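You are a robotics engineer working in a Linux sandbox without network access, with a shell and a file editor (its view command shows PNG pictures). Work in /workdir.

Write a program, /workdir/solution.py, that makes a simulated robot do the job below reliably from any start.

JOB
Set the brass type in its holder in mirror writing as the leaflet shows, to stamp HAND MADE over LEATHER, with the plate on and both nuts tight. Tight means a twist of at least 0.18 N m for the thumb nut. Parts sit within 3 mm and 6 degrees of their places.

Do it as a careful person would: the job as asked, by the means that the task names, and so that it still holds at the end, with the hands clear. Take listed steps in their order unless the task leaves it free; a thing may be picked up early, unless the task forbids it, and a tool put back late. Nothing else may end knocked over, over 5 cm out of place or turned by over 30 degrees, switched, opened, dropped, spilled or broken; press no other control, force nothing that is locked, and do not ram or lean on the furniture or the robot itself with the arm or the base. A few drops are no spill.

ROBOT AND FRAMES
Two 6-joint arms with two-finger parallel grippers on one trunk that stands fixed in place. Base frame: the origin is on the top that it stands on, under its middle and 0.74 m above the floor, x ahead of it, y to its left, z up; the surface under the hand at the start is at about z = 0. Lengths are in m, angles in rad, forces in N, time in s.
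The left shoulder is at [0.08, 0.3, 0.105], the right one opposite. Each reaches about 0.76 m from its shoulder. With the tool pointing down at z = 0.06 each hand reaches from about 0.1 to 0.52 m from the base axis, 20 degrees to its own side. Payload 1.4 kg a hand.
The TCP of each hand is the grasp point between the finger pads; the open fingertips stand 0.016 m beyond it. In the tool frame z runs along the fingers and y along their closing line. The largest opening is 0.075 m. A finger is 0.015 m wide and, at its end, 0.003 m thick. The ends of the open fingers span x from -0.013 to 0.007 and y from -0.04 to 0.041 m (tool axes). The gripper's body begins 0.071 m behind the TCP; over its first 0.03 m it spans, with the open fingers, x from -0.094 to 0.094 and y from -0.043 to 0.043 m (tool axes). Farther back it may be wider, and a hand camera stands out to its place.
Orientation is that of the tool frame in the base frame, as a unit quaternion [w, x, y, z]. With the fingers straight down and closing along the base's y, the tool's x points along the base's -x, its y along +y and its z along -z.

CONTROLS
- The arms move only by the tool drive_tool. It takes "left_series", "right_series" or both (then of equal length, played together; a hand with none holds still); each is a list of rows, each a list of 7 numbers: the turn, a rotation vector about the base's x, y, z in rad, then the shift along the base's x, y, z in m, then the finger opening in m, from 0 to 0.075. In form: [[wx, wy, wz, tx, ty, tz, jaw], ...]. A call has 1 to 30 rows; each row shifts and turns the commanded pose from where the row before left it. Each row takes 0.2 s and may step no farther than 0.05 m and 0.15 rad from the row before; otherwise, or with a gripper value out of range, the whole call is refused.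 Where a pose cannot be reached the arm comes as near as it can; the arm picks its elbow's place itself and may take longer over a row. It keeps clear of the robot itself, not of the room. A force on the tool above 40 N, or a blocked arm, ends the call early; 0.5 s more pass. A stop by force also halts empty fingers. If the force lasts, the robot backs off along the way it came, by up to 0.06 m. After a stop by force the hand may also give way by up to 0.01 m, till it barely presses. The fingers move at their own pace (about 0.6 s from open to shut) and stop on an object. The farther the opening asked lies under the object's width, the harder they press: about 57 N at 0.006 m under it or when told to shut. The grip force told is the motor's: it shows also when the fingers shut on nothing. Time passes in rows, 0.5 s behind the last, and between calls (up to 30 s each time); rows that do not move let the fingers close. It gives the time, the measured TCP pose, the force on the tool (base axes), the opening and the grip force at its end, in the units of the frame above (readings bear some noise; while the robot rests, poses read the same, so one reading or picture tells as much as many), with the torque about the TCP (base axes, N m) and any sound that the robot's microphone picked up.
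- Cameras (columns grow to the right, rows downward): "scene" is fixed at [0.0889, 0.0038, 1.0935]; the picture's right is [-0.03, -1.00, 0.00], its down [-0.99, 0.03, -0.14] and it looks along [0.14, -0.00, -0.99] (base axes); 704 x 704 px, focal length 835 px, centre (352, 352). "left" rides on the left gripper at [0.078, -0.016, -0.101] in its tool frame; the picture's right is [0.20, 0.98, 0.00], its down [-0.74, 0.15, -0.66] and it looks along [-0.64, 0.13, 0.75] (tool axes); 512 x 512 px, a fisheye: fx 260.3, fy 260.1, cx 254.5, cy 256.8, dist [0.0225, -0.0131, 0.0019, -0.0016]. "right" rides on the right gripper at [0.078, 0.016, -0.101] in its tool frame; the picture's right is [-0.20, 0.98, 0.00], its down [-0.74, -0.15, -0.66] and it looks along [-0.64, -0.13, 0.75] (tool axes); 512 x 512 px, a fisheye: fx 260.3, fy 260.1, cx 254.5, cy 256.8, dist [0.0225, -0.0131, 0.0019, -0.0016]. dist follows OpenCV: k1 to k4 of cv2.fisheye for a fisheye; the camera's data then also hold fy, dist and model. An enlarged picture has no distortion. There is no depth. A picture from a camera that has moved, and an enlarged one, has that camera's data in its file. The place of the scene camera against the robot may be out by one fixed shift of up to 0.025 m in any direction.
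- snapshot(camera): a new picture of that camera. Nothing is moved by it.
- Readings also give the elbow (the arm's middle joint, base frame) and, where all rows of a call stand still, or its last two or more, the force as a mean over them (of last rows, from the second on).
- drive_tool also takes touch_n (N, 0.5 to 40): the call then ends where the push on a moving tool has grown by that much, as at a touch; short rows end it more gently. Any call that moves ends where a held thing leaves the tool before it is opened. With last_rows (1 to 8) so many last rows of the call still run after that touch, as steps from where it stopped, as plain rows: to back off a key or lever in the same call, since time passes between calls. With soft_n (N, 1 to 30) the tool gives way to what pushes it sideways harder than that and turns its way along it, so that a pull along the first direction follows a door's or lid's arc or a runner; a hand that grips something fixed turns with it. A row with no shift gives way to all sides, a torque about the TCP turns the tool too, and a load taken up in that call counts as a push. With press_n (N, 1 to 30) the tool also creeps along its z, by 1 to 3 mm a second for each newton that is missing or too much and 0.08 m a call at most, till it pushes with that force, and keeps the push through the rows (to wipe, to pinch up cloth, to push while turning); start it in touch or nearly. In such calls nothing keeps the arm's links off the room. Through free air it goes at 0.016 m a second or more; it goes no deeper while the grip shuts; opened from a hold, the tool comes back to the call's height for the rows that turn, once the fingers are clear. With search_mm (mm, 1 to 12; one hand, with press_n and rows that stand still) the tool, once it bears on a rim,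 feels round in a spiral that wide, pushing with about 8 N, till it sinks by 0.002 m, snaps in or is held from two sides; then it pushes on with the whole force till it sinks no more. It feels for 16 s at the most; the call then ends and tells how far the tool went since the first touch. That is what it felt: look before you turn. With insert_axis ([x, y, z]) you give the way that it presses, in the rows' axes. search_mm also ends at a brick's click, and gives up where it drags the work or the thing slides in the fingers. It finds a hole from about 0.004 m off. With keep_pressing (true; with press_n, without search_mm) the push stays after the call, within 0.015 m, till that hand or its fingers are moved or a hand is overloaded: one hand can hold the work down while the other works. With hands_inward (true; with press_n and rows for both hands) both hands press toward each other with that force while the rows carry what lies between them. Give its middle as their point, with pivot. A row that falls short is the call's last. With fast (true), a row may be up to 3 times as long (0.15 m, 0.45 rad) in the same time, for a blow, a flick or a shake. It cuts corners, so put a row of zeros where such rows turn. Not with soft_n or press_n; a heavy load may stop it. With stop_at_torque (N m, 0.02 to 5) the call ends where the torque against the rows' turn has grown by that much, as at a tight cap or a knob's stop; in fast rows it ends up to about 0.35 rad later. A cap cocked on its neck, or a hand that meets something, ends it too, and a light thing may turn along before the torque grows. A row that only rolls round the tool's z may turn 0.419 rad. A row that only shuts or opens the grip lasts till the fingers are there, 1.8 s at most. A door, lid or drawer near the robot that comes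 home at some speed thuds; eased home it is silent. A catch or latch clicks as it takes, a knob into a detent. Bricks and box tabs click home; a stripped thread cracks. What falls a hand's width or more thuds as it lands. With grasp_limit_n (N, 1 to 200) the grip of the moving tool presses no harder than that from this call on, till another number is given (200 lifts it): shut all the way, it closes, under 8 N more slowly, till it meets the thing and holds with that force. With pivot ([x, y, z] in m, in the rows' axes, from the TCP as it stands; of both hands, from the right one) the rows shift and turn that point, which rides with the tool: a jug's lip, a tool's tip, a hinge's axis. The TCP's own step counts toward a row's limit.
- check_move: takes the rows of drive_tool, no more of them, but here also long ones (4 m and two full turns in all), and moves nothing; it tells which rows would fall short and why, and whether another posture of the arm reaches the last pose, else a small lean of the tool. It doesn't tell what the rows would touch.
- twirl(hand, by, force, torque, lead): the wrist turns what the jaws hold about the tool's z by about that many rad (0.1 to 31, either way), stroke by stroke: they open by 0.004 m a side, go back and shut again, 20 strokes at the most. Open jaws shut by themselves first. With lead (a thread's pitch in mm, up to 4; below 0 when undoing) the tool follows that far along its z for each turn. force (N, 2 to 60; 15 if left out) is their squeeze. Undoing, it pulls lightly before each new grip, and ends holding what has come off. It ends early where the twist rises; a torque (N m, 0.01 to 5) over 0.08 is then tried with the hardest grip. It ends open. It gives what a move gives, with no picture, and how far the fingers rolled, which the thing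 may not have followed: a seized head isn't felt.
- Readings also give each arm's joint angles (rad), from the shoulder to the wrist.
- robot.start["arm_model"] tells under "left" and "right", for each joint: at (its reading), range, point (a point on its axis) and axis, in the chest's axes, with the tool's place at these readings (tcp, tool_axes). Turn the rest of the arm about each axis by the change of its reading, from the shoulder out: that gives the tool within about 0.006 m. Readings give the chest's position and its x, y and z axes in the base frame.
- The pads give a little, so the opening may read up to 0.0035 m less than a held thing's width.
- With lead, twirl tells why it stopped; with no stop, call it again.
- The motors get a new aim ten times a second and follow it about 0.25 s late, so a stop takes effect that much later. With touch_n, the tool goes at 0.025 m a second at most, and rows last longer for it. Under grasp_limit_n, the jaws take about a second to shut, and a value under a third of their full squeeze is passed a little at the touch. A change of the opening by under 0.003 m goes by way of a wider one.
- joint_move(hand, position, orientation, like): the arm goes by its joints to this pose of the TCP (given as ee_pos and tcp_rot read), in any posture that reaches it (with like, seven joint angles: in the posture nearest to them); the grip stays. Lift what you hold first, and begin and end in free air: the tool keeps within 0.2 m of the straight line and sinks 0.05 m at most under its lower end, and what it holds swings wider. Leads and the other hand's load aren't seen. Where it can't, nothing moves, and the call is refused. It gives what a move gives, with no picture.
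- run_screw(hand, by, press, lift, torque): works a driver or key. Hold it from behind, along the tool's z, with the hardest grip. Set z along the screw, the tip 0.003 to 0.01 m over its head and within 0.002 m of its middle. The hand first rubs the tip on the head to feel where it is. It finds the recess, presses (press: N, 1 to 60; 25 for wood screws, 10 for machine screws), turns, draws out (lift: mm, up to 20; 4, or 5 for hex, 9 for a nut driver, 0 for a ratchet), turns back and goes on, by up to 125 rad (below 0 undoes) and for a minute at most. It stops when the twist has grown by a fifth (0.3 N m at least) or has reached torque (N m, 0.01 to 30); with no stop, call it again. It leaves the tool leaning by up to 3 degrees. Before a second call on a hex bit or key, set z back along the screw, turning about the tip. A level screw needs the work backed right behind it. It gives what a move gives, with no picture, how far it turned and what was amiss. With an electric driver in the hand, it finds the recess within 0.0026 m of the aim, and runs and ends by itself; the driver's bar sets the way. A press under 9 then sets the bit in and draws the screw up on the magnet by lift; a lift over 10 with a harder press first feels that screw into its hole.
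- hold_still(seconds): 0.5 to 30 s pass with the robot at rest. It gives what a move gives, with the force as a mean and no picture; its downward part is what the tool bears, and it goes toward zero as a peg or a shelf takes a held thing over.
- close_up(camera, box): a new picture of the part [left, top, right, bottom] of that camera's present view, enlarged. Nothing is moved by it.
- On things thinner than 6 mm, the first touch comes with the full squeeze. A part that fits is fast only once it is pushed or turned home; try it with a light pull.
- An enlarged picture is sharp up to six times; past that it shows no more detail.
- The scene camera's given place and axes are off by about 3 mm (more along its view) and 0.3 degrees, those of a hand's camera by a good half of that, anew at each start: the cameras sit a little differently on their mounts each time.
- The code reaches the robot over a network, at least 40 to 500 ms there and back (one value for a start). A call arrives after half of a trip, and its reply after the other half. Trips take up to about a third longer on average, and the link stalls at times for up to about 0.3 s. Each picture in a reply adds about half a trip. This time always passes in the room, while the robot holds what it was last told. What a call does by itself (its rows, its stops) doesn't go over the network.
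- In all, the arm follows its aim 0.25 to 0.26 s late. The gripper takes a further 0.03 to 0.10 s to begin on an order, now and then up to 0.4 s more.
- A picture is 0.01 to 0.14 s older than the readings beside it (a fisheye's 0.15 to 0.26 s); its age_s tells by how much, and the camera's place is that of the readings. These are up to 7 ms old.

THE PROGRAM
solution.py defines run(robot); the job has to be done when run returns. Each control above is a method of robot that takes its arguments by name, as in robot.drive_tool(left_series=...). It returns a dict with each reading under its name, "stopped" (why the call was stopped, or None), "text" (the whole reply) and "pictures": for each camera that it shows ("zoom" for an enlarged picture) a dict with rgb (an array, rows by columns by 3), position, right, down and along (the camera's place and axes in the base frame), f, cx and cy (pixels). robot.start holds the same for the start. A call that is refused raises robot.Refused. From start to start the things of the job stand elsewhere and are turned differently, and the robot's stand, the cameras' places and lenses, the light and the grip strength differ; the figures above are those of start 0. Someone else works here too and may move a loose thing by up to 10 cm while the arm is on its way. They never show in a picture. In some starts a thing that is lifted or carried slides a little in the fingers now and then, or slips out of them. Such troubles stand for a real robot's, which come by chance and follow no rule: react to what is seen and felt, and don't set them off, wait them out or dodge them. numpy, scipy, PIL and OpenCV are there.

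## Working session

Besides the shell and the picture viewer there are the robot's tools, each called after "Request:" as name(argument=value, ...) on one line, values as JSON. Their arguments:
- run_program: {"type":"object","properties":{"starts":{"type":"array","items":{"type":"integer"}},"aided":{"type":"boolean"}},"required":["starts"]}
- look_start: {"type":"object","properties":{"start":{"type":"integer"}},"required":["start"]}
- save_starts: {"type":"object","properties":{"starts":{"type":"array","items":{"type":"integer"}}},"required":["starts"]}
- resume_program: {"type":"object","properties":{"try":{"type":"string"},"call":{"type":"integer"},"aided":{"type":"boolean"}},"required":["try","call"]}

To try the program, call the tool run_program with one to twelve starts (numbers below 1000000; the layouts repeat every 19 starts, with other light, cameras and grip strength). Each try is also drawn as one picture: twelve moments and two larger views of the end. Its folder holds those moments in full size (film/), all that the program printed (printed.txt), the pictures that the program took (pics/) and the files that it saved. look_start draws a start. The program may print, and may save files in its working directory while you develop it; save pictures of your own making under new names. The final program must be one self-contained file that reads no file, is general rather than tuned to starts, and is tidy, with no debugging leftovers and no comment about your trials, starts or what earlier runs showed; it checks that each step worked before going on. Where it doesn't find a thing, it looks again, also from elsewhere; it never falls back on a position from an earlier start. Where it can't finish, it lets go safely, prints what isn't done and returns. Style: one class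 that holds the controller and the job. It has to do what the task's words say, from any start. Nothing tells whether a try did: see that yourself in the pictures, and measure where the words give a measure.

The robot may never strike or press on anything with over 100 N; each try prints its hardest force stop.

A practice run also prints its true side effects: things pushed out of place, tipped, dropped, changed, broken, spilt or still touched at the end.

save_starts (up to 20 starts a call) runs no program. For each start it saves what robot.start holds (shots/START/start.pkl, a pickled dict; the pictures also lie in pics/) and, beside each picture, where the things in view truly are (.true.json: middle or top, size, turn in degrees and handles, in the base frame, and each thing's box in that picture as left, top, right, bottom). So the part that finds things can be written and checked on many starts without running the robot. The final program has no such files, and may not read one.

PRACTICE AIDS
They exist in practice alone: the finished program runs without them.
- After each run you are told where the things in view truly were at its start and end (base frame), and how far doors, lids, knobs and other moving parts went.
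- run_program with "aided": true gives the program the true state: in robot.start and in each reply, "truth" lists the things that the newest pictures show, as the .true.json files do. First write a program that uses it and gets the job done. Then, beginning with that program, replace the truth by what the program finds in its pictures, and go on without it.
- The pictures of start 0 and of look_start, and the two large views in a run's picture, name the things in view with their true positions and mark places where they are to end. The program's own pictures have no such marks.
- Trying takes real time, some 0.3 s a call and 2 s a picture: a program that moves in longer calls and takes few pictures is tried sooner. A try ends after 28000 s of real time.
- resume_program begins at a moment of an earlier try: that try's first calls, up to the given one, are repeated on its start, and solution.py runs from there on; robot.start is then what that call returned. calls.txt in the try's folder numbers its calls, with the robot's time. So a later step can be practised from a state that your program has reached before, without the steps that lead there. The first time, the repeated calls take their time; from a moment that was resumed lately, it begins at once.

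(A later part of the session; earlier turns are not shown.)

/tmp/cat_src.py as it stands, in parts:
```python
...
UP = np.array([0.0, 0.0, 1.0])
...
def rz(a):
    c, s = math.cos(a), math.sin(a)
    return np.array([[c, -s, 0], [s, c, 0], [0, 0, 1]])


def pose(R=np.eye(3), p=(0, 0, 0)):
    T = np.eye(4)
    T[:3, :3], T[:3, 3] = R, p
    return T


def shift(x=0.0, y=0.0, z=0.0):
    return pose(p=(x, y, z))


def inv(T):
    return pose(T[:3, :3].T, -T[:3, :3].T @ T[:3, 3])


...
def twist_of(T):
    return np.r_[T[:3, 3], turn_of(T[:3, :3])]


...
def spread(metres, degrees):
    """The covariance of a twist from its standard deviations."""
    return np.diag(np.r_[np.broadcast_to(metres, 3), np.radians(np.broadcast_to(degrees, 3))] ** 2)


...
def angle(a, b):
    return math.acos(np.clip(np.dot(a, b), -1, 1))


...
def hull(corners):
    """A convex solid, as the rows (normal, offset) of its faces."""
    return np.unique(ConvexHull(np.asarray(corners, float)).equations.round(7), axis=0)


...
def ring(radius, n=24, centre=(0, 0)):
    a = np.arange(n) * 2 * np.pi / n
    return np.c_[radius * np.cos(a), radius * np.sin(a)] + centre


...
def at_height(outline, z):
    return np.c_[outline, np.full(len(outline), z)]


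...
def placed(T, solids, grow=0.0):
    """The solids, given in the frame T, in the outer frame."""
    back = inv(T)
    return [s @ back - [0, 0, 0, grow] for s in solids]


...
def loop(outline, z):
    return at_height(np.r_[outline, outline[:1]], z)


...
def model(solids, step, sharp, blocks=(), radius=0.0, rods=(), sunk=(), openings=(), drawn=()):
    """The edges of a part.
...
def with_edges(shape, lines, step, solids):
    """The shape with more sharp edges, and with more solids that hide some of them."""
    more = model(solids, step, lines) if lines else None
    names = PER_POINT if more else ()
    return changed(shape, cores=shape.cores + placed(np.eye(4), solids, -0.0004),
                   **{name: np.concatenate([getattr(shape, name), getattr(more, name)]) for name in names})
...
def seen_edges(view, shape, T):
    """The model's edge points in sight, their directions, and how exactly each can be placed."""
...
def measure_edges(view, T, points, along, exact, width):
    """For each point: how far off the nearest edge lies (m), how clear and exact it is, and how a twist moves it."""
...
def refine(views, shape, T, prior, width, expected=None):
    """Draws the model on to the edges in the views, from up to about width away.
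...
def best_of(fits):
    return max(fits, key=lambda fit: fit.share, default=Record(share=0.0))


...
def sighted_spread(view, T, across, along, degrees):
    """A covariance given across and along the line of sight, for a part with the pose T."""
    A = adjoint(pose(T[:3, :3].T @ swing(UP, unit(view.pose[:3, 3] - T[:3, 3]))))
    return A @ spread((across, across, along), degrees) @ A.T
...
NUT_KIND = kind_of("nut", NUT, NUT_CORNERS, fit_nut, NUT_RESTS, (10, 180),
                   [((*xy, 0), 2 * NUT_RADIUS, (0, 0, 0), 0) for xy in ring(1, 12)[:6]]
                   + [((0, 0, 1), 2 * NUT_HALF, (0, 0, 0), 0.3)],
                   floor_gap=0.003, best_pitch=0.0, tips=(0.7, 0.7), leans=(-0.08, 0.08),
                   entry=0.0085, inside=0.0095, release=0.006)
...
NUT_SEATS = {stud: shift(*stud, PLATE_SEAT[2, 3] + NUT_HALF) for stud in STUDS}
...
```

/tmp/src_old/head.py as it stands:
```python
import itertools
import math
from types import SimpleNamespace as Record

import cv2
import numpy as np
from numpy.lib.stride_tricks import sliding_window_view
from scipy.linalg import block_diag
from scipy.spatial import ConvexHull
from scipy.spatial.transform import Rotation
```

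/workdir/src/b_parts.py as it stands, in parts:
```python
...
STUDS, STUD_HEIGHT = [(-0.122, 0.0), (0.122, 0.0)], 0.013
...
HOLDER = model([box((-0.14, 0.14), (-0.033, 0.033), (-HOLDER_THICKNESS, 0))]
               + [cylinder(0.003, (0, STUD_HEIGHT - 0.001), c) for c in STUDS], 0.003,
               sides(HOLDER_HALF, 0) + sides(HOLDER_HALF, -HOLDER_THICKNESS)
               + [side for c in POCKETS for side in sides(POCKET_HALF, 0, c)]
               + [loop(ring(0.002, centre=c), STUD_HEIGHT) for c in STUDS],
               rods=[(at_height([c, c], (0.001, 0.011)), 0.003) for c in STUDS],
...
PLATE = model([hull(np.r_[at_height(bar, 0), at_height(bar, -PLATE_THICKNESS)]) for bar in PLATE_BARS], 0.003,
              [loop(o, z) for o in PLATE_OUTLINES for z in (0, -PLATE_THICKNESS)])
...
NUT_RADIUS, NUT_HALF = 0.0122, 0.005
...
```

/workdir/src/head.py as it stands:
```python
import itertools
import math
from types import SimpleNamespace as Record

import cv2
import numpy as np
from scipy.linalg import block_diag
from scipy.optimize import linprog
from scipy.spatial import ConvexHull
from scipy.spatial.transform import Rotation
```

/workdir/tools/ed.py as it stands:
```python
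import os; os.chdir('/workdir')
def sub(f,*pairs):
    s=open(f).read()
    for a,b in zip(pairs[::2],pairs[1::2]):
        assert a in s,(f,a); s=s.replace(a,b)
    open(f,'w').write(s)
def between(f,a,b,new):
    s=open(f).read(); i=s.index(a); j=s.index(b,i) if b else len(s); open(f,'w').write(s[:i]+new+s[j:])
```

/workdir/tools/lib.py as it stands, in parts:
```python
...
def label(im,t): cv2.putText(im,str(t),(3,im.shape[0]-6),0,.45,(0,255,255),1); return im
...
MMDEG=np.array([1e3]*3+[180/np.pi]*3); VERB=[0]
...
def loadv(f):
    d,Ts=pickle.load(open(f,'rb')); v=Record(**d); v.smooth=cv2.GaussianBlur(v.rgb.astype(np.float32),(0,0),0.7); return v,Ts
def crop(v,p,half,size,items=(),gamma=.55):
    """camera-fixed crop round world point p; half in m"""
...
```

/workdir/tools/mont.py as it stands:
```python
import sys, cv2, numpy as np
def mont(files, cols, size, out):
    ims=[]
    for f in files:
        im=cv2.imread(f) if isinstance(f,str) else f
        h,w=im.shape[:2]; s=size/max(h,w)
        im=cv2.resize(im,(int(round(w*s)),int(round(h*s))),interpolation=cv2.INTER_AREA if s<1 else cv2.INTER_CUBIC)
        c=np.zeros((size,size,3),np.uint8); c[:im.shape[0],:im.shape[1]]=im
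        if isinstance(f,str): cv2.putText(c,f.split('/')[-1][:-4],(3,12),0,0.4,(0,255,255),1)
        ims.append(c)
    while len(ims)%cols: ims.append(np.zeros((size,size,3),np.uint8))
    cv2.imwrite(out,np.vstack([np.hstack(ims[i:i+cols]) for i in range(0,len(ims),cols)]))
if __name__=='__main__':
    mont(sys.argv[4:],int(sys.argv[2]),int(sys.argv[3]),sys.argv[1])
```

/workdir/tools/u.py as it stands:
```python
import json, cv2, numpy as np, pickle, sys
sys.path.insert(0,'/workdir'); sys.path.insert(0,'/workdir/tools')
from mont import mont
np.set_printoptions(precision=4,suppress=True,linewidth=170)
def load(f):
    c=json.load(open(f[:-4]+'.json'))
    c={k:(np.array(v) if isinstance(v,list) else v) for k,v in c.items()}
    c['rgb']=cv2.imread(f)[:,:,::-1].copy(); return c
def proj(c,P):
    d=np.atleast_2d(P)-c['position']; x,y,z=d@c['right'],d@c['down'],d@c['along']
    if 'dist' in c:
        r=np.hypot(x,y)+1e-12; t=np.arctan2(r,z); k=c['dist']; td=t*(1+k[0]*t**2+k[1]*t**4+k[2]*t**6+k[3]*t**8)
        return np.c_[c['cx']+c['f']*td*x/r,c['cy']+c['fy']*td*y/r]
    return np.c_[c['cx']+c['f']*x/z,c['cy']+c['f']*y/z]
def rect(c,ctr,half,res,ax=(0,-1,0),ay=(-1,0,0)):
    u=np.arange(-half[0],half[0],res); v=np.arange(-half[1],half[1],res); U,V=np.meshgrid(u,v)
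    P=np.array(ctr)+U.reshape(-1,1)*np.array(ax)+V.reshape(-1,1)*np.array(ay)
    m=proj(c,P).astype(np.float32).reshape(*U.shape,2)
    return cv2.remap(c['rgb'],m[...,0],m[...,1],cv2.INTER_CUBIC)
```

```bash
cd /workdir; ls runs/017_start0 | head -80; cut -c1-260 runs/017_start0/log.txt; cat /tmp/n1.py
```

```text
calls.txt
film
film.png
log.txt
pics
printed.txt
raw.pkl
s0042_rel.jpg
s0046_held.jpg
s0048_sight.jpg
s0050_sight.jpg
s0052_sight.jpg
s0054_sight.jpg
s0056_sight.jpg
s0060_rel.jpg
s0064_held.jpg
s0066_sight.jpg
s0068_sight.jpg
s0070_sight.jpg
s0072_sight.jpg
s0074_sight.jpg
s0076_twirl.jpg
s0078_twirl.jpg
s0080_twirl.jpg
s0082_twirl.jpg
s0088_rel.jpg
s0092_held.jpg
s0094_sight.jpg
s0096_sight.jpg
s0098_sight.jpg
s0100_sight.jpg
s0102_sight.jpg
s0104_sight.jpg
s0106_sight.jpg
s0108_sight.jpg
s0110_sight.jpg
s0112_sight.jpg
s0114_sight.jpg
s0116_sight.jpg
s0118_sight.jpg
s0120_sight.jpg
s0122_sight.jpg
s0124_sight.jpg
s0126_twirl.jpg
s0128_twirl.jpg
s0130_twirl.jpg
s0132_twirl.jpg
solution.py
state0040.pkl
state0058.pkl
state0084.pkl
v0042_rel.pkl
v0046_held.pkl
v0048_sight.pkl
v0050_sight.pkl
v0052_sight.pkl
v0054_sight.pkl
v0056_sight.pkl
v0060_rel.pkl
v0064_held.pkl
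v0066_sight.pkl
v0068_sight.pkl
v0070_sight.pkl
v0072_sight.pkl
v0074_sight.pkl
v0076_twirl.pkl
v0078_twirl.pkl
v0080_twirl.pkl
v0082_twirl.pkl
v0088_rel.pkl
v0092_held.pkl
v0094_sight.pkl
v0096_sight.pkl
v0098_sight.pkl
v0100_sight.pkl
v0102_sight.pkl
v0104_sight.pkl
v0106_sight.pkl
v0108_sight.pkl
v0110_sight.pkl
40 0/162 take plate right moves 1 cost 0.76 [ 0.426 -0.103  0.027] tool pitch 14 side -0 head -90
40 0/162 travel right 9 least 0.025
42 136/169 relocate None None score 0.95 [-0.1 -0.3  0.7  1.5  0.  -0.1]
43 139/172 down off [ 0.8 -1.1 -0.9  0.1 -0.2  0.3]
44 141/175 width 58.0 of 58.4
46 143/181 held near 0.89
46 143/181 held share 0.89 n 626 [ 0.14  0.31  0.28 -0.4  -0.25  0.26] y 0.31
46 143/181 seat None pitch 14 side 0 head -90
46 143/181 travel right 5 least 0.031
48 146/187 same 0.92 of 0.89 [-0.04  0.06  0.01 -0.14  0.    0.02]
48 146/187 holder share 0.96 457 [ 0.68 -0.28  0.69 -0.03  0.15 -0.11]
50 148/193 same 0.90 of 0.89 [-0.02  0.09  0.06 -0.14  0.1  -0.1 ]
50 148/193 holder share 0.94 475 [ 0.07 -0.32  0.06 -0.04  0.16  0.14]
50 148/193 over [-0.26 -0.94 21.13 -0.23  0.08 -0.28] miss 1.62
52 151/198 same 0.89 of 0.89 [-0.01  0.09  0.06 -0.15  0.1  -0.1 ]
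52 151/199 holder share 0.92 476 [-0.05 -0.14 -0.04  0.07  0.06  0.04]
52 151/199 over [-1.23 -1.04 20.92  0.07  0.08 -0.16] miss 1.41
54 154/204 same 0.94 of 0.89 [-0.03  0.07  0.04 -0.15  0.02  0.01]
54 154/205 holder share 0.90 430 [ 0.08  0.11  0.06  0.03 -0.2  -0.12]
54 154/205 over [ 0.1   0.04 20.77  0.02 -0.29  0.25] miss 0.64
56 157/210 same 0.85 of 0.89 [-0.04  0.03  0.02 -0.14 -0.08  0.01]
56 157/211 holder share 0.90 385 [ 0.05  0.   -0.71 -0.15 -0.27  0.1 ]
56 157/211 pushed [ 0.42 -0.51  4.63 -0.24 -0.65  0.13]
58 160/215 take nut right moves 1 cost 0.64 [ 0.204 -0.401  0.005] tool pitch 0 side -0 head -180
58 160/215 travel right 13 least 0.022
60 165/222 relocate None None score 0.67 [-1.9  0.5  5.  -0.3 -0.  -1.5]
60 165/222 above 5.2 moved [ 0.8 -0.2 -0.1]
61 168/226 down off [ 0.2  0.8 -0.5 -0.1  0.1 -0.3]
62 169/227 width 24.1 of 24.4
64 171/232 held near 0.49
64 171/233 held share 0.76 n 182 [-3.52  0.99  6.27  0.02  0.47 -0.01] y 0.99
64 171/233 seat (0.122, 0.0) pitch 0 side 0 head -90
64 171/233 travel right 14 least 0.024
66 176/244 same 0.77 of 0.76 [ 0.    0.01 -0.   -0.    0.01  0.  ]
66 176/244 holder share 0.83 212 [-0.12  0.16  0.22 -0.7   0.14  0.09]
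68 179/251 same 0.70 of 0.76 [ 0.    0.03 -0.   -0.01 -0.02  0.  ]
68 179/251 holder share 0.83 142 [-0.52 -0.44  0.4  -0.17  0.09  0.15]
68 179/251 over [-1.08  0.99 11.4   0.03  0.34 -0.47] miss 1.20
70 182/260 same 0.67 of 0.76 [ 0.    0.02 -0.01  0.   -0.    0.  ]
70 182/260 holder share 0.87 152 [ 0.28 -0.21  0.3  -0.34 -0.07 -0.06]
70 182/260 over [ 1.26 -0.86 11.91 -0.22 -0.26  0.09] miss 1.30
72 185/268 same 0.70 of 0.76 [ 0.03  0.02  0.02 -0.02 -0.03  0.  ]
72 185/268 holder share 0.87 149 [ 0.11  0.39 -0.08  0.11  0.02 -0.02]
72 185/268 over [-0.69  0.81 12.34  0.08  0.12 -0.27] miss 0.87
74 187/275 same 0.70 of 0.76 [ 0.04  0.05  0.02 -0.03 -0.01  0.01]
74 187/275 holder share 0.81 137 [-0.68 -0.9  -0.78 -0.06 -0.22  0.23]
74 187/275 pushed [-1.89  1.06  7.82 -0.06  0.19 -0.85]
75 253/404 twirl fingers rolled: 15.533 | strokes: 6 [-0.01, -0.02, 0.02] 0.0583 [   0.5   -2.1   12.    17.6 -178.7    0.2]
77 316/536 twirl fingers rolled: 12.566 | strokes: 5 [-0.01, 0.02, -0.02] 0.0565 [  -0.4   -4.1   10.3   19.9 -178.5    0.7]
79 392/693 twirl fingers rolled: 9.599 | strokes: 4 [-0.03, -0.02, 0.0] 0.0749 [   0.9   -1.8    9.7    6.8 -179.3    0.1]
81 451/802 twirl fingers rolled: 1.815 | strokes: 4 | stopped: the twist at the wrist rose to the torque asked for [0.03, 0.03, -0.01] 0.0745 [ -2.6  -2.8  10.5 178.6  19.9  -0.8]
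84 455/809 travel right 29 least 0.027
85 462/816 take nut left moves 1 cost 1.13 [0.313 0.089 0.017] tool pitch -0 side -0 head 151
85 462/816 travel left 28 least 0.029
88 470/827 relocate None None score 0.63 [-0.5  1.2  2.  -0.3 -0.2 -1.4]
88 470/827 above 2.1 moved [ 0.5  0.8 -0.1]
89 473/830 down off [ 0.4 -0.5 -1.1 -0.  -0.5  0.1]
90 474/833 width 24.5 of 24.4
92 476/840 held near 0.60
92 476/840 held share 0.77 n 188 [-1.66  0.33  3.54 -0.03 -0.49  0.04] y -0.54
92 476/840 seat (-0.122, 0.0) pitch 1 side -1 head 31
92 476/840 travel left 17 least 0.032
94 482/852 same 0.76 of 0.77 [-0.03  0.   -0.02  0.02  0.03  0.  ]
94 482/852 holder share 0.85 269 [-1.83  0.62 -0.61  0.79 -0.04 -0.74]
96 484/858 same 0.77 of 0.77 [-0.02 -0.02 -0.01  0.01  0.03  0.  ]
96 484/858 holder share 0.81 165 [ 0.07  0.17  0.27 -0.2  -0.36  0.19]
96 484/858 over [ 0.36  0.06 12.59  0.4   0.38 -0.2 ] miss 0.37
98 486/865 same 0.76 of 0.77 [ 0.01 -0.    0.02 -0.01  0.02 -0.  ]
98 486/865 holder share 0.82 166 [-0.09  0.55  0.25 -0.07 -0.1   0.11]
98 486/865 pushed [ 0.37  0.11 12.48  0.56  0.45 -0.24]
100 490/872 same 0.76 of 0.77 [-0.    0.01  0.   -0.01  0.03 -0.  ]
100 490/872 holder share 0.76 159 [ 0.3  -0.66 -0.27  0.18  0.04  0.06]
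100 490/872 over [-1.47  0.71  9.98 -0.16  0.05  0.06] miss 1.35
102 492/878 same 0.77 of 0.77 [-0.   -0.01  0.01  0.01  0.05 -0.  ]
102 492/878 holder share 0.79 170 [-0.06 -0.11  0.55 -0.15 -0.12 -0.17]
102 492/878 over [ 0.8  -0.21 12.72  0.06  0.12  0.29] miss 0.64
104 495/883 same 0.78 of 0.77 [ 0.01  0.02  0.01  0.01  0.03 -0.  ]
104 495/883 holder share 0.83 171 [ 0.01  0.32 -0.38 -0.03 -0.03  0.03]
104 495/883 pushed [ 0.8  -0.27 12.63  0.65  0.12  0.29]
106 498/889 same 0.77 of 0.77 [ 0.   -0.02  0.01  0.01  0.04 -0.  ]
106 498/889 holder share 0.83 177 [-0.41  0.    0.5  -0.01  0.04  0.03]
106 498/889 over [ 1.41 -0.29 12.67 -0.11 -0.09 -0.08] miss 0.99
108 500/894 same 0.79 of 0.77 [ 0.01 -0.01  0.01  0.01  0.04  0.  ]
108 500/894 holder share 0.81 177 [ 0.31  0.24 -0.41  0.01  0.    0.04]
108 500/894 pushed [ 1.42 -0.25 12.6  -0.01  0.06 -0.1 ]
110 503/900 same 0.79 of 0.77 [-0.   -0.01  0.    0.02  0.05  0.  ]
110 503/900 holder share 0.80 173 [ 0.15 -0.52  0.38 -0.01 -0.04 -0.11]
110 503/900 over [-0.13 -0.95 12.76  0.04  0.07  0.03] miss 0.76
112 505/906 same 0.78 of 0.77 [0.   0.01 0.01 0.   0.02 0.  ]
112 505/906 holder share 0.81 170 [-0.14  0.26 -0.59 -0.02  0.02  0.02]
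112 505/906 pushed [-0.15 -0.96 12.64  0.6  -0.01 -0.01]
114 508/912 same 0.78 of 0.77 [-0.02 -0.02 -0.01  0.02  0.06 -0.  ]
114 508/912 holder share 0.79 166 [ 0.32 -0.49  0.63 -0.07  0.02 -0.04]
114 508/912 over [ 0.07  1.86 12.71  0.23  0.29  0.08] miss 0.59
116 510/917 same 0.78 of 0.77 [-0.   -0.    0.    0.02  0.04  0.  ]
116 510/917 holder share 0.81 162 [-0.34  0.8  -0.45  0.07 -0.02  0.1 ]
116 510/917 pushed [ 0.05  1.92 12.61  0.55  0.26  0.04]
118 514/923 same 0.79 of 0.77 [ 0.02 -0.    0.02 -0.    0.05 -0.  ]
118 514/923 holder share 0.81 176 [ 0.07 -0.47  0.21 -0.    0.02 -0.08]
118 514/923 over [ 0.12 -1.2  12.64 -0.09  0.06  0.15] miss 0.13
120 516/929 same 0.78 of 0.77 [ 0.01 -0.    0.01 -0.01  0.03 -0.  ]
120 516/929 holder share 0.84 168 [-0.09  0.66 -0.37  0.02 -0.05  0.13]
120 516/929 pushed [ 0.1  -1.16 12.62  0.67  0.23 -0.03]
122 519/935 same 0.74 of 0.77 [ 0.04  0.02  0.02 -0.    0.06 -0.  ]
122 519/935 holder share 0.79 158 [ 0.72 -0.93  0.16  0.12  0.04 -0.01]
122 519/935 over [-1.83  0.58  9.04  0.   -0.1  -0.09] miss 0.71
124 521/940 same 0.75 of 0.77 [ 0.02  0.02  0.01 -0.01  0.06 -0.  ]
124 521/940 holder share 0.74 157 [-0.08  0.19 -0.35 -0.    0.05  0.  ]
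124 521/940 pushed [-1.87  0.61  9.19  0.03 -0.13 -0.07]
125 586/1012 twirl fingers rolled: 12.566 | strokes: 5 [-0.04, 0.02, 0.01] 0.0392 [  1.4   2.3  23.6  87.  156.1  -0.8]
127 660/1099 twirl fingers rolled: 12.566 | strokes: 5 [0.0, 0.04, 0.03] 0.0371 [  0.1   1.   22.7  85.  156.9  -1.1]
129 700/1148 twirl fingers rolled: 3.176 | strokes: 3 | stopped: the grip shut on nothing [0.01, 0.02, 0.04] 0.0 [  -1.6    0.9   25.5 -141.4  111.    -2.8]
131 703/1157 twirl fingers rolled: 0.0 | strokes: 0 | stopped: the jaws are shut, and hold nothing [0.02, 0.04, -0.03] 0.0 [  -1.6    0.9   25.5 -141.4  111.    -2.8]
134 707/1165 travel left 30 least 0.042
exec(open('/workdir/tools/lib.py').read())
st=pickle.load(open('runs/016_start0/state0040.pkl','rb')); H0=st['holder']
job=TypeSetter.__new__(TypeSetter); job.filled=set(); job.plate_on=True; job.nuts_on={}
ims=[]
for n,stud in ((76,1),(78,1),(80,1),(82,1),(126,0),(128,0)):
    v,_=loadv('runs/017_start0/v%04d_twirl.pkl'%n)
    shape=with_edges(HOLDER,[],.003,placed(shift(z=.004),PLATE.solids)+placed(NUT_SEATS[STUDS[stud]],[NUT_KIND.box],.004))
    f=refine([v],shape,H0,spread(.001,.15),.001); H=f.pose
    C=H@shift(*STUDS[stud])
    best=best_of(refine([v],NUT,C@shift(z=z),spread((.0001,.0001,.003),.2),.001) for z in np.arange(.008,.02,.001))
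    print(n,'holder',round(f.share,2),f.count,(twist_of(inv(H0)@H)*MMDEG).round(1),'nut',round(best.share,2),(twist_of(inv(C)@best.pose)*MMDEG).round(1))
    if n in(82,126):
        z=(inv(C)@best.pose)[2,3]+.005
        im,_=flatten(v,C@shift(z=z),(-.02,-.02),(.02,.02),.00005); im=(255*(im[:,:,::-1]/255.)**.6).astype(np.uint8).copy()
        for r in (3,3.5,11.5,12.5): cv2.circle(im,(400,400),int(r*20),(0,0,255),1)
        ims.append(im)
cv2.imwrite('/tmp/m.png',np.hstack(ims))
```

View /workdir/start0/pics/000_scene.png

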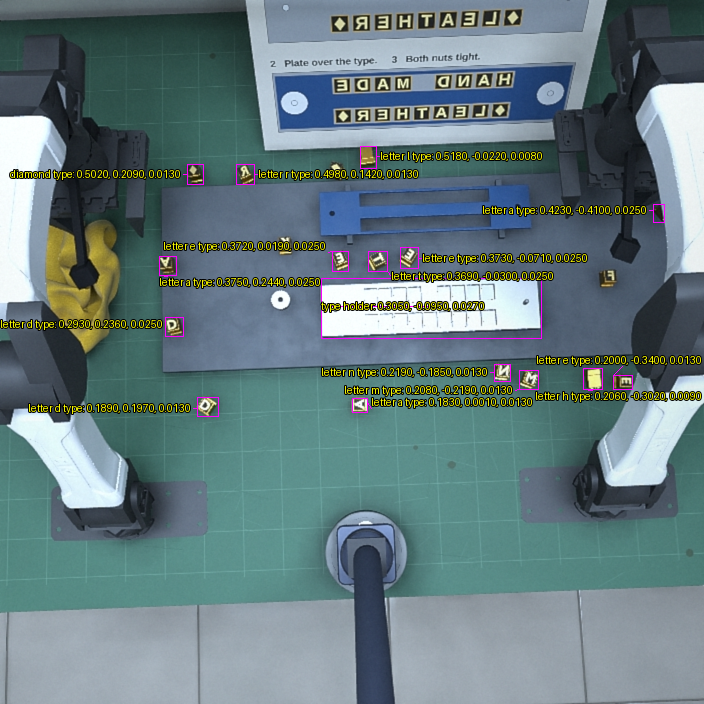

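```bash
cd /workdir; cat > /tmp/n2.py <<'E'
exec(open('/workdir/tools/lib.py').read())
ims=[]
for n,t in ((60,'rel'),(88,'rel'),(64,'held'),(92,'held'),(72,'sight'),(98,'sight')):
    v,Ts=loadv('runs/017_start0/v%04d_%s.pkl'%(n,t))
    ims.append(label(crop(v,Ts[0][:3,3],.02,520,[],.7),'%d %s'%(n,t)))
cv2.imwrite('/tmp/m.png',np.vstack([np.hstack(ims[:3]),np.hstack(ims[3:])]))
E
python3 /tmp/n2.py
```

```text
(no output)
```

View /tmp/m.png

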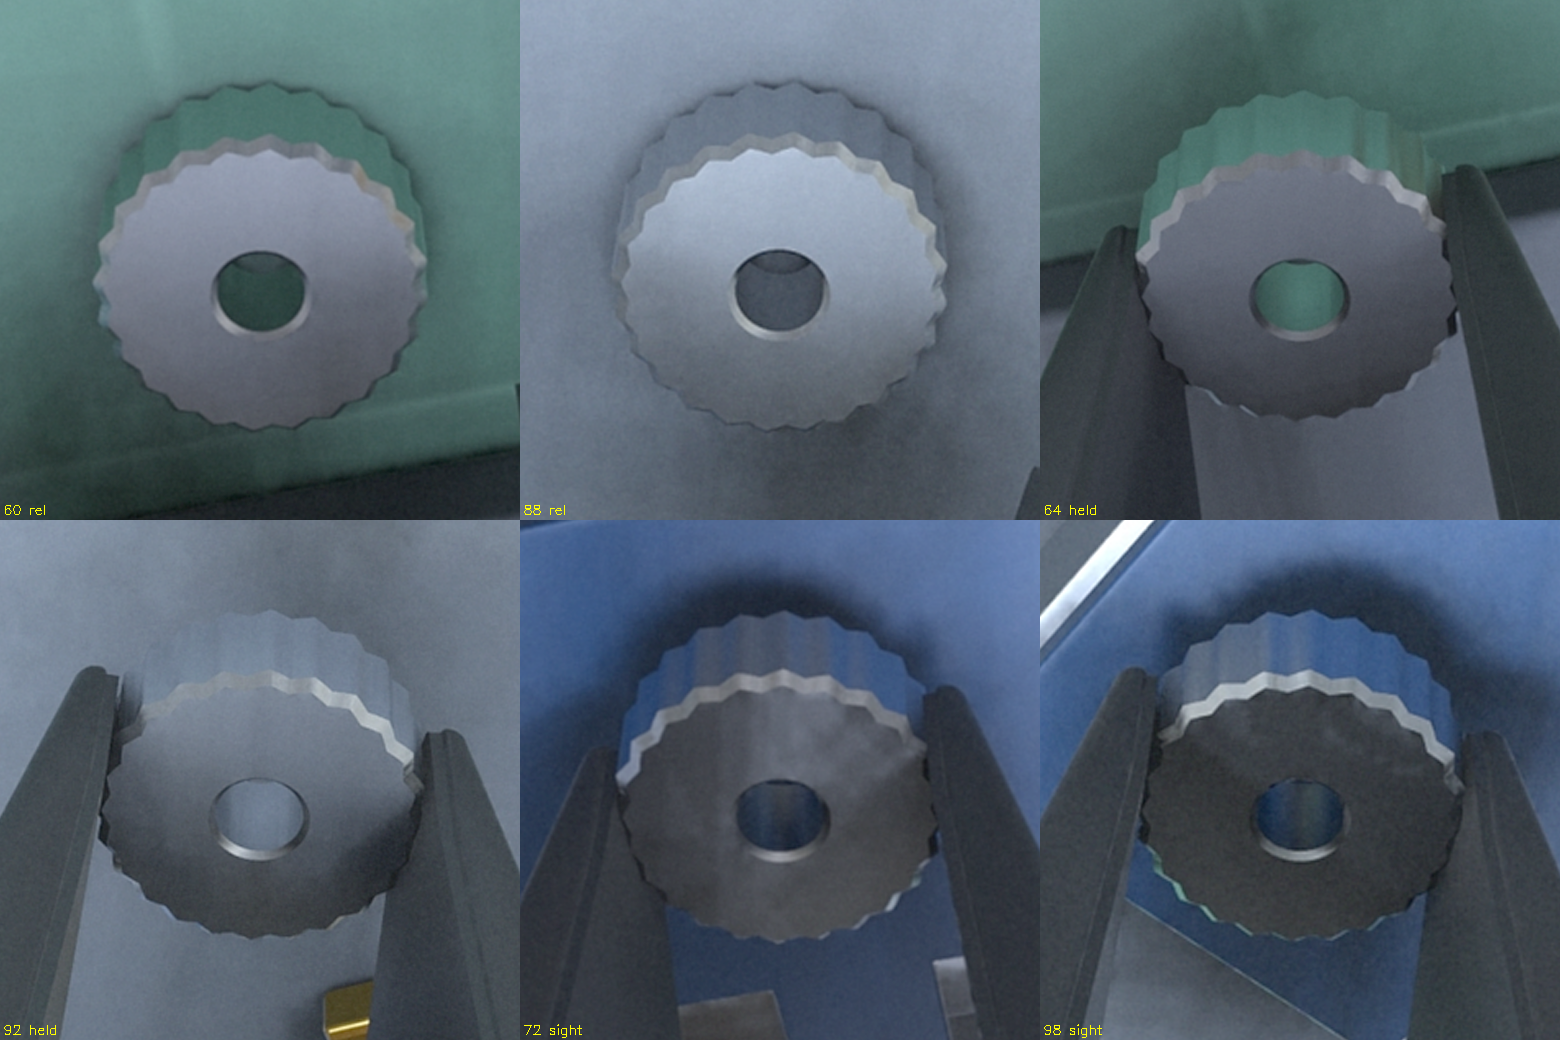

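```bash
cd /workdir; cat > /tmp/n3.py <<'E'
exec(open('/workdir/tools/lib.py').read())
from scipy.optimize import minimize
def star(tip,valley): return ring(1,48)*np.tile([tip,valley],24)[:,None]
def nut(R,d,c,H,b,cb,step=.0008):
    R,d,c,H,b,cb=np.array([R,d,c,H,b,cb])*1e-3
    corners=np.vstack([at_height(ring(r),s*z) for r,z in ((R-d,H-c),(R-d-c,H)) for s in(1,-1)])
    lines=[loop(o,s*z) for o,z in ((star(R,R-d),H-c),(star(R-c,R-c-d),H),(ring(b+cb,32),H)) for s in (1,-1)]
    return model([hull(corners)],step,lines)
V=[]
for n,t in ((60,'rel'),(88,'rel'),(64,'held'),(92,'held'),(72,'sight'),(98,'sight'),(74,'sight'),(124,'sight')):
    v,Ts=loadv('runs/017_start0/v%04d_%s.pkl'%(n,t)); V.append([v,Ts[0],n])
p=np.array([12.8,.7,.7,5,3.2,.5])
S=nut(*p)
for w in V:
    v,T,n=w
    eye=v.pose[:3,3]
    c=[]
    for k in (1,1.035):
      for a in np.radians(np.arange(0,15,2.5)):
        B=pose(T[:3,:3]@rz(a),eye+(T[:3,3]-eye)*k)
        c.append(refine([v],S,B,sighted_spread(v,B,.001,.003,(1,1,1)),.0006))
    f=best_of(c); w[1]=f.pose; print(n,round(f.share,2),f.count,((f.pose[:3,3]-T[:3,3])*1e3).round(1),f.pose[:3,3].round(4),np.degrees(angle(f.pose[:3,2],UP)).round(1))
def cost(p,upd=False):
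    S=nut(*p); tot=0
    for w in V:
        v,T,n=w
        f=refine([v],S,T,spread(.002,1),.0002)
        off,clear,ex,J=measure_edges(v,f.pose,*seen_edges(v,S,f.pose),.00025)
        tot+=(np.minimum(clear/.3,1)*np.exp(-.5*(off/.00012)**2)).mean()
        if upd: w[1]=f.pose; print(n,round(f.share,2),f.pose[:3,3].round(4))
    return -tot/len(V)
best=cost(p)
for st in (.2,.1,.1,.05):
    for i in range(1,6):
        for s in (1,-1):
            while True:
                q=p.copy(); q[i]+=s*st; c=cost(q)
                if c<best: best,p=c,q
                else: break
    print(p,best,flush=True); cost(p,True)
S=nut(*p)
ims=[label(crop(v,T[:3,3],.02,520,[(S,T)],.7),n) for v,T,n in V[:6]]
cv2.imwrite('/tmp/m.png',np.vstack([np.hstack(ims[:3]),np.hstack(ims[3:])]))
E
time python3 /tmp/n3.py
```

```text
60 0.89 343 [ 0.2  0.  -0.3] [ 0.2028 -0.4006  0.01  ] 1.5
88 0.82 342 [ 0.7 -0.3 -0.9] [0.3134 0.0902 0.0182] 0.3
64 0.88 298 [ 1.  -0.3 -1.4] [ 0.2016 -0.3993  0.0533] 1.0
92 0.87 312 [ 1.3 -0.5 -1.9] [0.3128 0.0902 0.062 ] 0.8
72 0.86 295 [ 0.2  1.  -1. ] [ 0.2969 -0.226   0.0505] 1.0
98 0.89 313 [-0.9 -0.9 -1.6] [0.2948 0.0193 0.048 ] 0.5
74 0.85 293 [ 0.   0.9 -0.9] [ 0.296  -0.2265  0.0458] 1.3
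124 0.87 314 [-1.  -0.9 -1.6] [0.2956 0.0202 0.0443] 0.3
[12.8  0.7  0.9  5.   3.4  0.5] -0.7140691506483472
60 0.89 [ 0.2019 -0.4004  0.0115]
88 0.85 [0.3129 0.0904 0.0194]
64 0.84 [ 0.2014 -0.3993  0.0538]
92 0.86 [0.3123 0.0904 0.063 ]
72 0.83 [ 0.2969 -0.2262  0.0508]
98 0.86 [0.2953 0.0197 0.0489]
74 0.84 [ 0.2962 -0.2266  0.046 ]
124 0.86 [0.296  0.0206 0.0452]
[12.8  0.5  0.8  5.1  3.4  0.5] -0.7649661442247204
60 0.94 [ 0.203  -0.4007  0.0095]
88 0.85 [0.3139 0.0901 0.0174]
64 0.87 [ 0.2025 -0.3996  0.0522]
92 0.87 [0.3132 0.09   0.0614]
72 0.84 [ 0.2971 -0.2252  0.0493]
98 0.87 [0.2945 0.0189 0.0473]
74 0.82 [ 0.2964 -0.2256  0.0444]
124 0.87 [0.2952 0.0199 0.0436]
[12.8  0.5  0.8  5.1  3.4  0.5] -0.7649661442247204
60 0.93 [ 0.203  -0.4007  0.0094]
88 0.85 [0.3139 0.0901 0.0174]
64 0.87 [ 0.2025 -0.3996  0.0521]
92 0.87 [0.3133 0.09   0.0614]
72 0.84 [ 0.2971 -0.2251  0.0492]
98 0.87 [0.2945 0.0189 0.0473]
74 0.83 [ 0.2964 -0.2255  0.0443]
124 0.86 [0.2952 0.0199 0.0436]
[12.8   0.5   0.85  5.05  3.4   0.5 ] -0.7678786694973657
60 0.94 [ 0.2028 -0.4006  0.0099]
88 0.84 [0.3137 0.0901 0.0178]
64 0.87 [ 0.2023 -0.3995  0.0525]
92 0.87 [0.313  0.0901 0.0618]
72 0.85 [ 0.297  -0.2254  0.0496]
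98 0.88 [0.2946 0.0191 0.0477]
74 0.82 [ 0.2963 -0.2258  0.0447]
124 0.86 [0.2954 0.02   0.0439]
real	0m10.736s
user	0m10.680s
sys	0m0.072s
```

View /tmp/m.png

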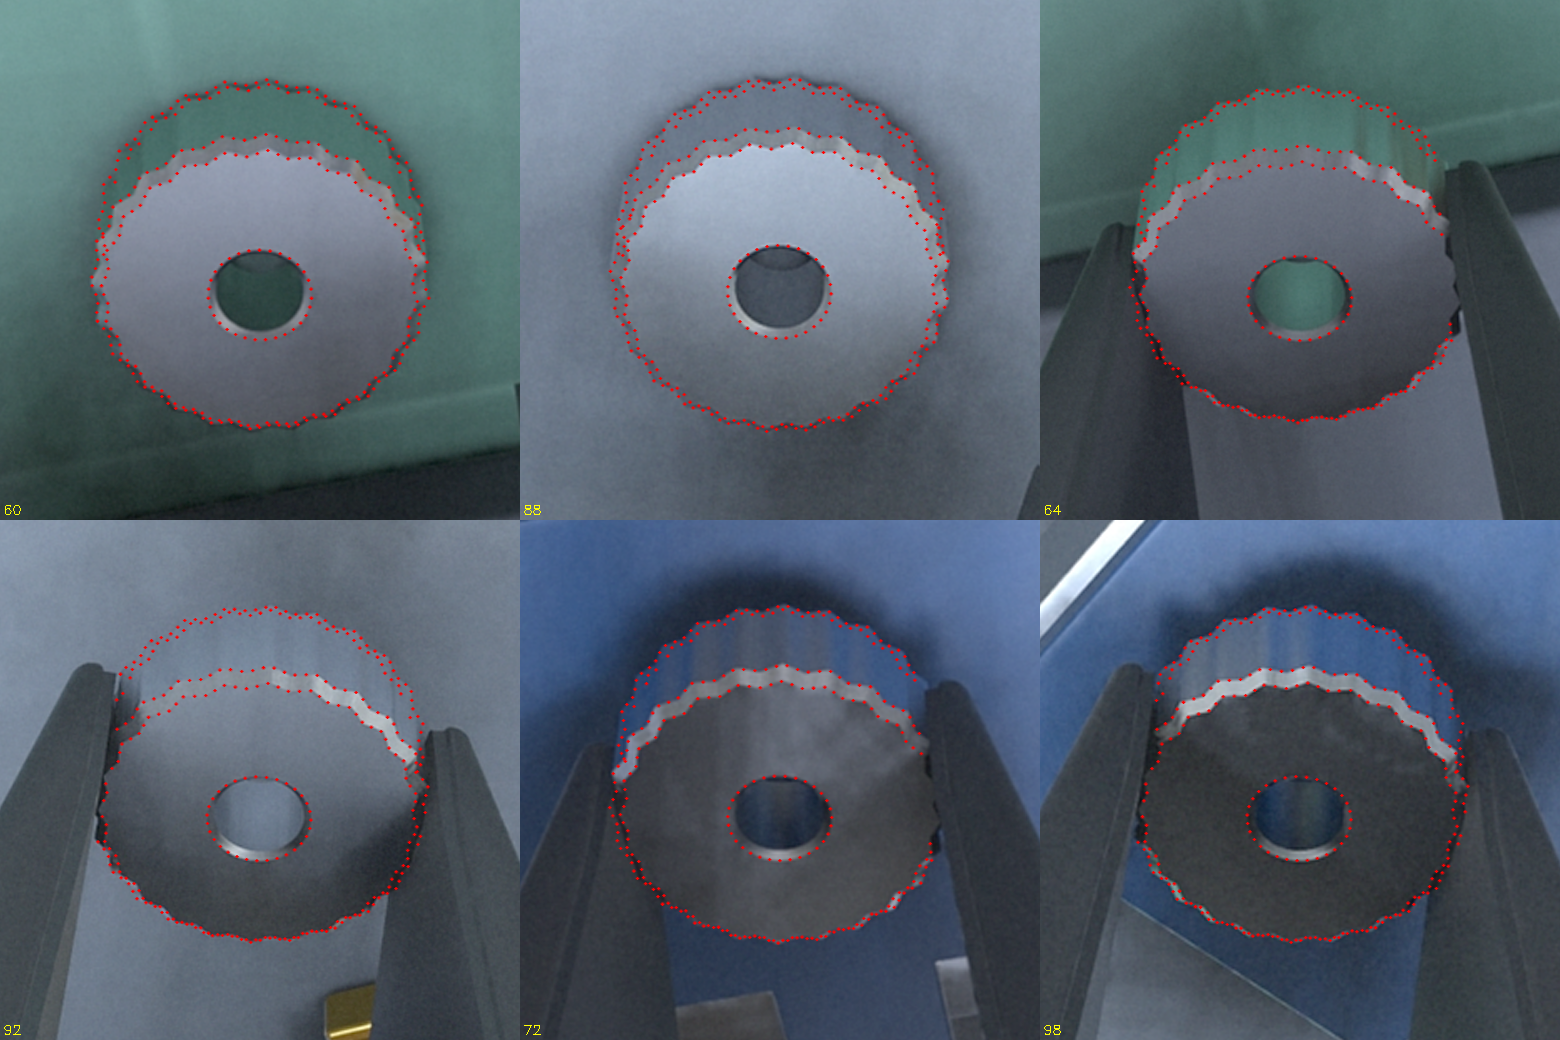

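```bash
cd /workdir; cat > /tmp/e.py <<'E'
exec(open('/workdir/tools/ed.py').read())
between('src/b_parts.py','NUT_RADIUS, NUT_HALF','# The slab that','''NUT_RADIUS, NUT_HALF = 0.01275, 0.0051
NUT_RIMS = [(NUT_RADIUS, 0.00425), (0.0119, NUT_HALF), (0.00395, NUT_HALF)]
NUT_CORNERS = np.vstack([at_height(ring(r), s * z) for r, z in NUT_RIMS[:2] for s in (1, -1)])
NUT = model([hull(NUT_CORNERS)], 0.0011, [loop(ring(r, 48), s * z) for r, z in NUT_RIMS for s in (1, -1)],
            rods=[(at_height([(0, 0)] * 2, (-0.004, 0.004)), NUT_RADIUS)])

''')
E
python3 /tmp/e.py; cat > /tmp/n4.py <<'E'
exec(open('/workdir/tools/lib.py').read())
for n,t in ((60,'rel'),(88,'rel'),(64,'held'),(92,'held'),(72,'sight'),(98,'sight'),(74,'sight'),(124,'sight')):
    v,Ts=loadv('runs/017_start0/v%04d_%s.pkl'%(n,t)); T=Ts[0]; eye=v.pose[:3,3]; out=[]
    for k in (1.02,1.04,1.06):
        B=pose(T[:3,:3],eye+(T[:3,3]-eye)*k)
        f=refine([v],NUT,B,sighted_spread(v,B,.002,.003,(1,1,1)),.0008)
        out+=[round(f.share,2),(f.pose[:3,3]*1e3).round(1)]
    print(n,*out, (inv(Ts[1])@f.pose)[:3,3].round(4) if len(Ts)>1 else '')
st=pickle.load(open('runs/016_start0/state0040.pkl','rb')); H0=st['holder']
ims=[]
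for n,stud in ((76,1),(78,1),(80,1),(82,1),(126,0),(128,0),(130,0),(132,0)):
    v,_=loadv('runs/017_start0/v%04d_twirl.pkl'%n)
    shape=with_edges(HOLDER,[],.003,placed(shift(z=.004),PLATE.solids)+placed(NUT_SEATS[STUDS[stud]],[NUT_KIND.box],.004))
    f=refine([v],shape,H0,spread(.001,.15),.001); H=f.pose
    C=H@shift(*STUDS[stud])
    best=best_of(refine([v],NUT,C@shift(z=z),spread((.0001,.0001,.003),.2),.001) for z in np.arange(.008,.02,.001))
    print(n,'holder',round(f.share,2),f.count,(twist_of(inv(H0)@H)*MMDEG).round(1),'nut',round(best.share,2),(twist_of(inv(C)@best.pose)*MMDEG).round(1))
    ims.append(label(crop(v,best.pose[:3,3],.026,400,[(NUT,best.pose)],.7),n))
cv2.imwrite('/tmp/m.png',np.vstack([np.hstack(ims[:4]),np.hstack(ims[4:])]))
E
python3 /tmp/n4.py
```

```text
60 0.79 [ 204.  -400.9    7.9] 0.79 [ 204.1 -400.9    7.6] 0.72 [ 204.9 -401.3    6.1] 
88 0.75 [314.5  89.7  16.1] 0.73 [314.6  89.7  15.9] 0.75 [315.   89.6  15.2] 
64 0.81 [ 202.8 -399.7   51.6] 0.79 [ 203.  -399.8   51.3] 0.79 [ 203.2 -399.9   51.1] 
92 0.76 [313.9  89.8  60.3] 0.75 [314.   89.7  60.2] 0.75 [314.1  89.7  60. ] 
72 0.75 [ 297.1 -224.9   48.8] 0.76 [ 297.1 -224.9   48.8] 0.76 [ 297.1 -224.8   48.6] [ 0.1205 -0.0004  0.0189]
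98 0.77 [293.9  18.5  46.3] 0.76 [293.8  18.4  46. ] 0.78 [293.7  18.4  45.8] [-0.1199 -0.0021  0.0181]
74 0.71 [ 296.3 -224.9   43.4] 0.71 [ 296.4 -224.8   43.2] 0.7 [ 296.4 -224.7   43.1] [ 0.1212 -0.0005  0.0137]
124 0.75 [294.6  19.4  42.4] 0.74 [294.4  19.3  42.1] 0.75 [294.4  19.3  42.1] [-0.1216 -0.0007  0.0148]
76 holder 0.0 0 [0. 0. 0. 0. 0. 0.] nut 0.47 [ 0.  -0.  11.1  0.   0.   0. ]
78 holder 0.0 0 [0. 0. 0. 0. 0. 0.] nut 0.47 [-0.  -0.   9.7  0.  -0.   0. ]
80 holder 0.0 0 [0. 0. 0. 0. 0. 0.] nut 0.53 [-0.  -0.1  9.4  0.   0.  -0. ]
82 holder 0.9 59 [ 0.5 -0.1 -0.2 -0.  -0.  -0. ] nut 0.81 [-0.  -0.1  9.1  0.1 -0.  -0. ]
126 holder 0.74 58 [ 0.   0.2 -0.4  0.  -0.   0. ] nut 0.52 [ 0.  -0.   9.8 -0.   0.  -0. ]
128 holder 0.74 60 [ 0.  -0.5 -0.6  0.  -0.   0. ] nut 0.51 [ 0.   0.  13.6 -0.   0.  -0. ]
130 holder 0.87 31 [-0.1  0.7 -0.3  0.  -0.  -0.1] nut 0.52 [-0.2 -0.1 11.2 -0.  -0.   0. ]
132 holder 0.88 31 [-0.   0.7 -0.3 -0.  -0.  -0.1] nut 0.54 [-0.1 -0.1 11.1 -0.  -0.   0. ]
```

View /tmp/m.png

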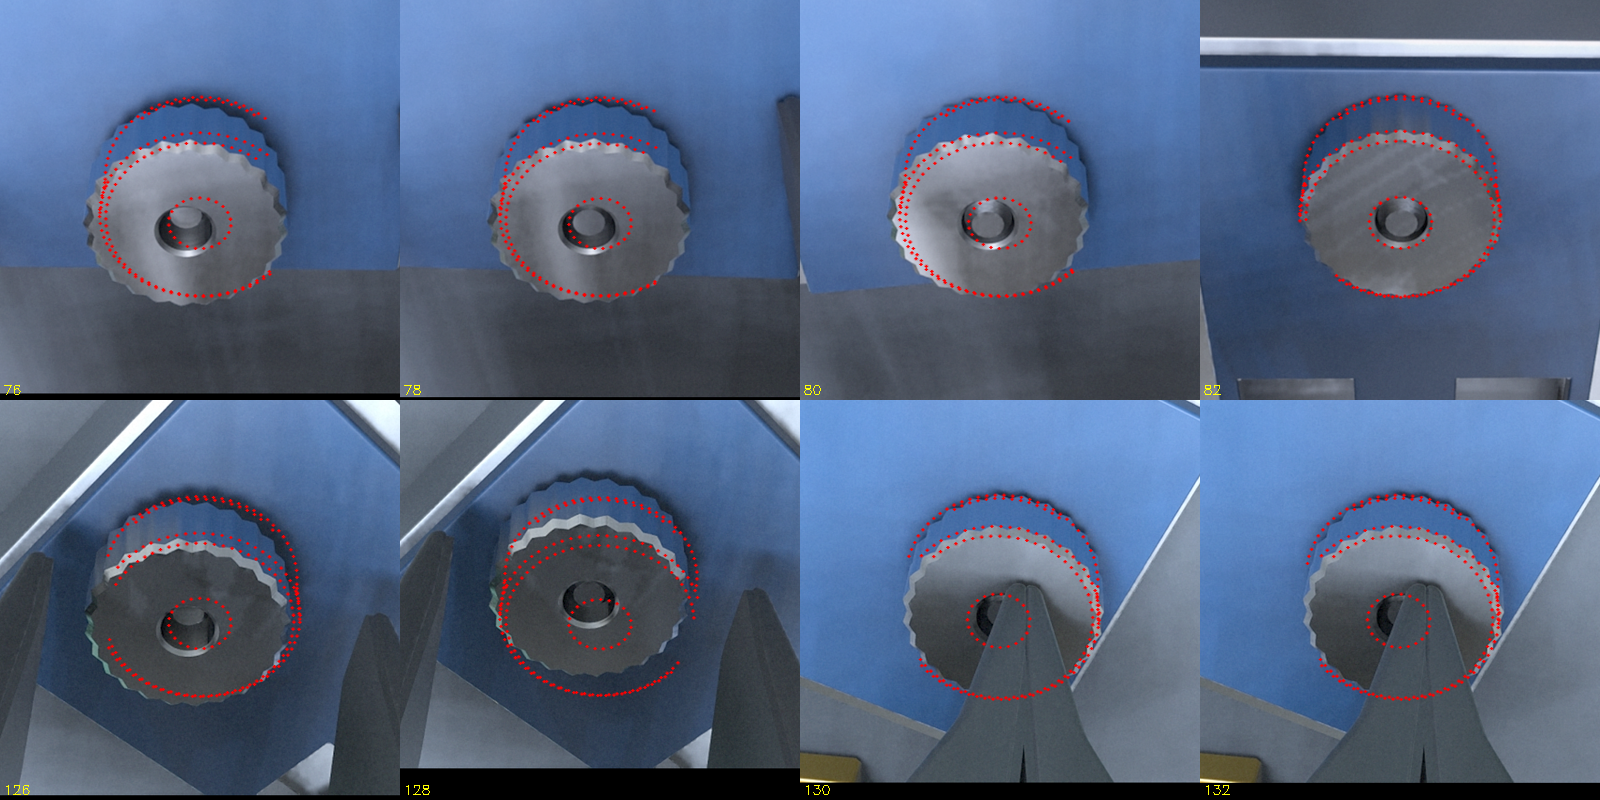

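```bash
cd /workdir; grep -E "take|down off|over|eased|TROUBLE|Trouble|slip|above" runs/016_start2/log.txt | cut -c1-200 | tail -40; ls runs/016_start2 | grep raw; ls runs/*/raw.pkl
```

```text
44 140/242 take L right moves 1 cost 0.50 [ 0.433 -0.195  0.025] tool pitch 29 side -1 head 130
46 147/250 above 1.4 moved [-0.2 -2.2 -0.2]
47 150/252 down off [-0.3  1.2 -2.  -0.3  0.2  0.1]
53 161/272 over [ 0.3  0.2 11.3 -0.1  0.1  0.2] (-1, -1) 0.0121
54 164/277 eased [-0.8  1.6  7.3  0.4  0.4 -0.1]
58 168/287 over [ 0.9  1.3 14.6  0.4 -0.1 -0. ] (-1, 1) 0.0118
59 172/293 eased [ 0.6 -0.9  1.6 -0.2 -0.1 -0.1]
62 175/298 take H right moves 1 cost 0.43 [ 0.331 -0.368  0.012] tool pitch 14 side 0 head -144
64 179/304 above 2.1 moved [-1.1 -1.7  0.1]
65 182/305 down off [ 1.2  0.1 -0.9 -0.3  0.1  0.2]
71 191/322 over [ 4.1 -0.9 12.8  0.1 -0.2 -0.1] (-1, -1) 0.0123
72 194/327 eased [ 0.4 -0.6  1.5 -0.2  0.   0.4]
75 197/332 take A right moves 1 cost 0.46 [ 0.229 -0.067  0.025] tool pitch 14 side -1 head -28
77 202/339 above 2.1 moved [-2.1  0.2  0.2]
78 204/341 down off [ 0.6  1.2 -0.2  0.2  0.5 -0.2]
84 214/357 over [ 0.7  1.1 11.6  0.1 -0.3 -0.2] (-1, -1) 0.0117
85 217/363 eased [ 0.2 -0.  -0.3 -0.3 -0.1  0.1]
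88 220/368 take R right moves 1 cost 0.48 [0.171 0.215 0.013] tool pitch 29 side 1 head -112
90 224/374 above 2.1 moved [3.1 3.5 0.2]
91 226/376 down off [-1.6 -1.8 -5.   0.1 -0.4 -0.2]
    if (arm := self.take(plan)) is None:
  File "solution.py", line 1608, in take
    raise Trouble(f"the fingers did not get round a {part.kind.name}")
<run_path>.Trouble: the fingers did not get round a piece
runs/017_start0/raw.pkl
```

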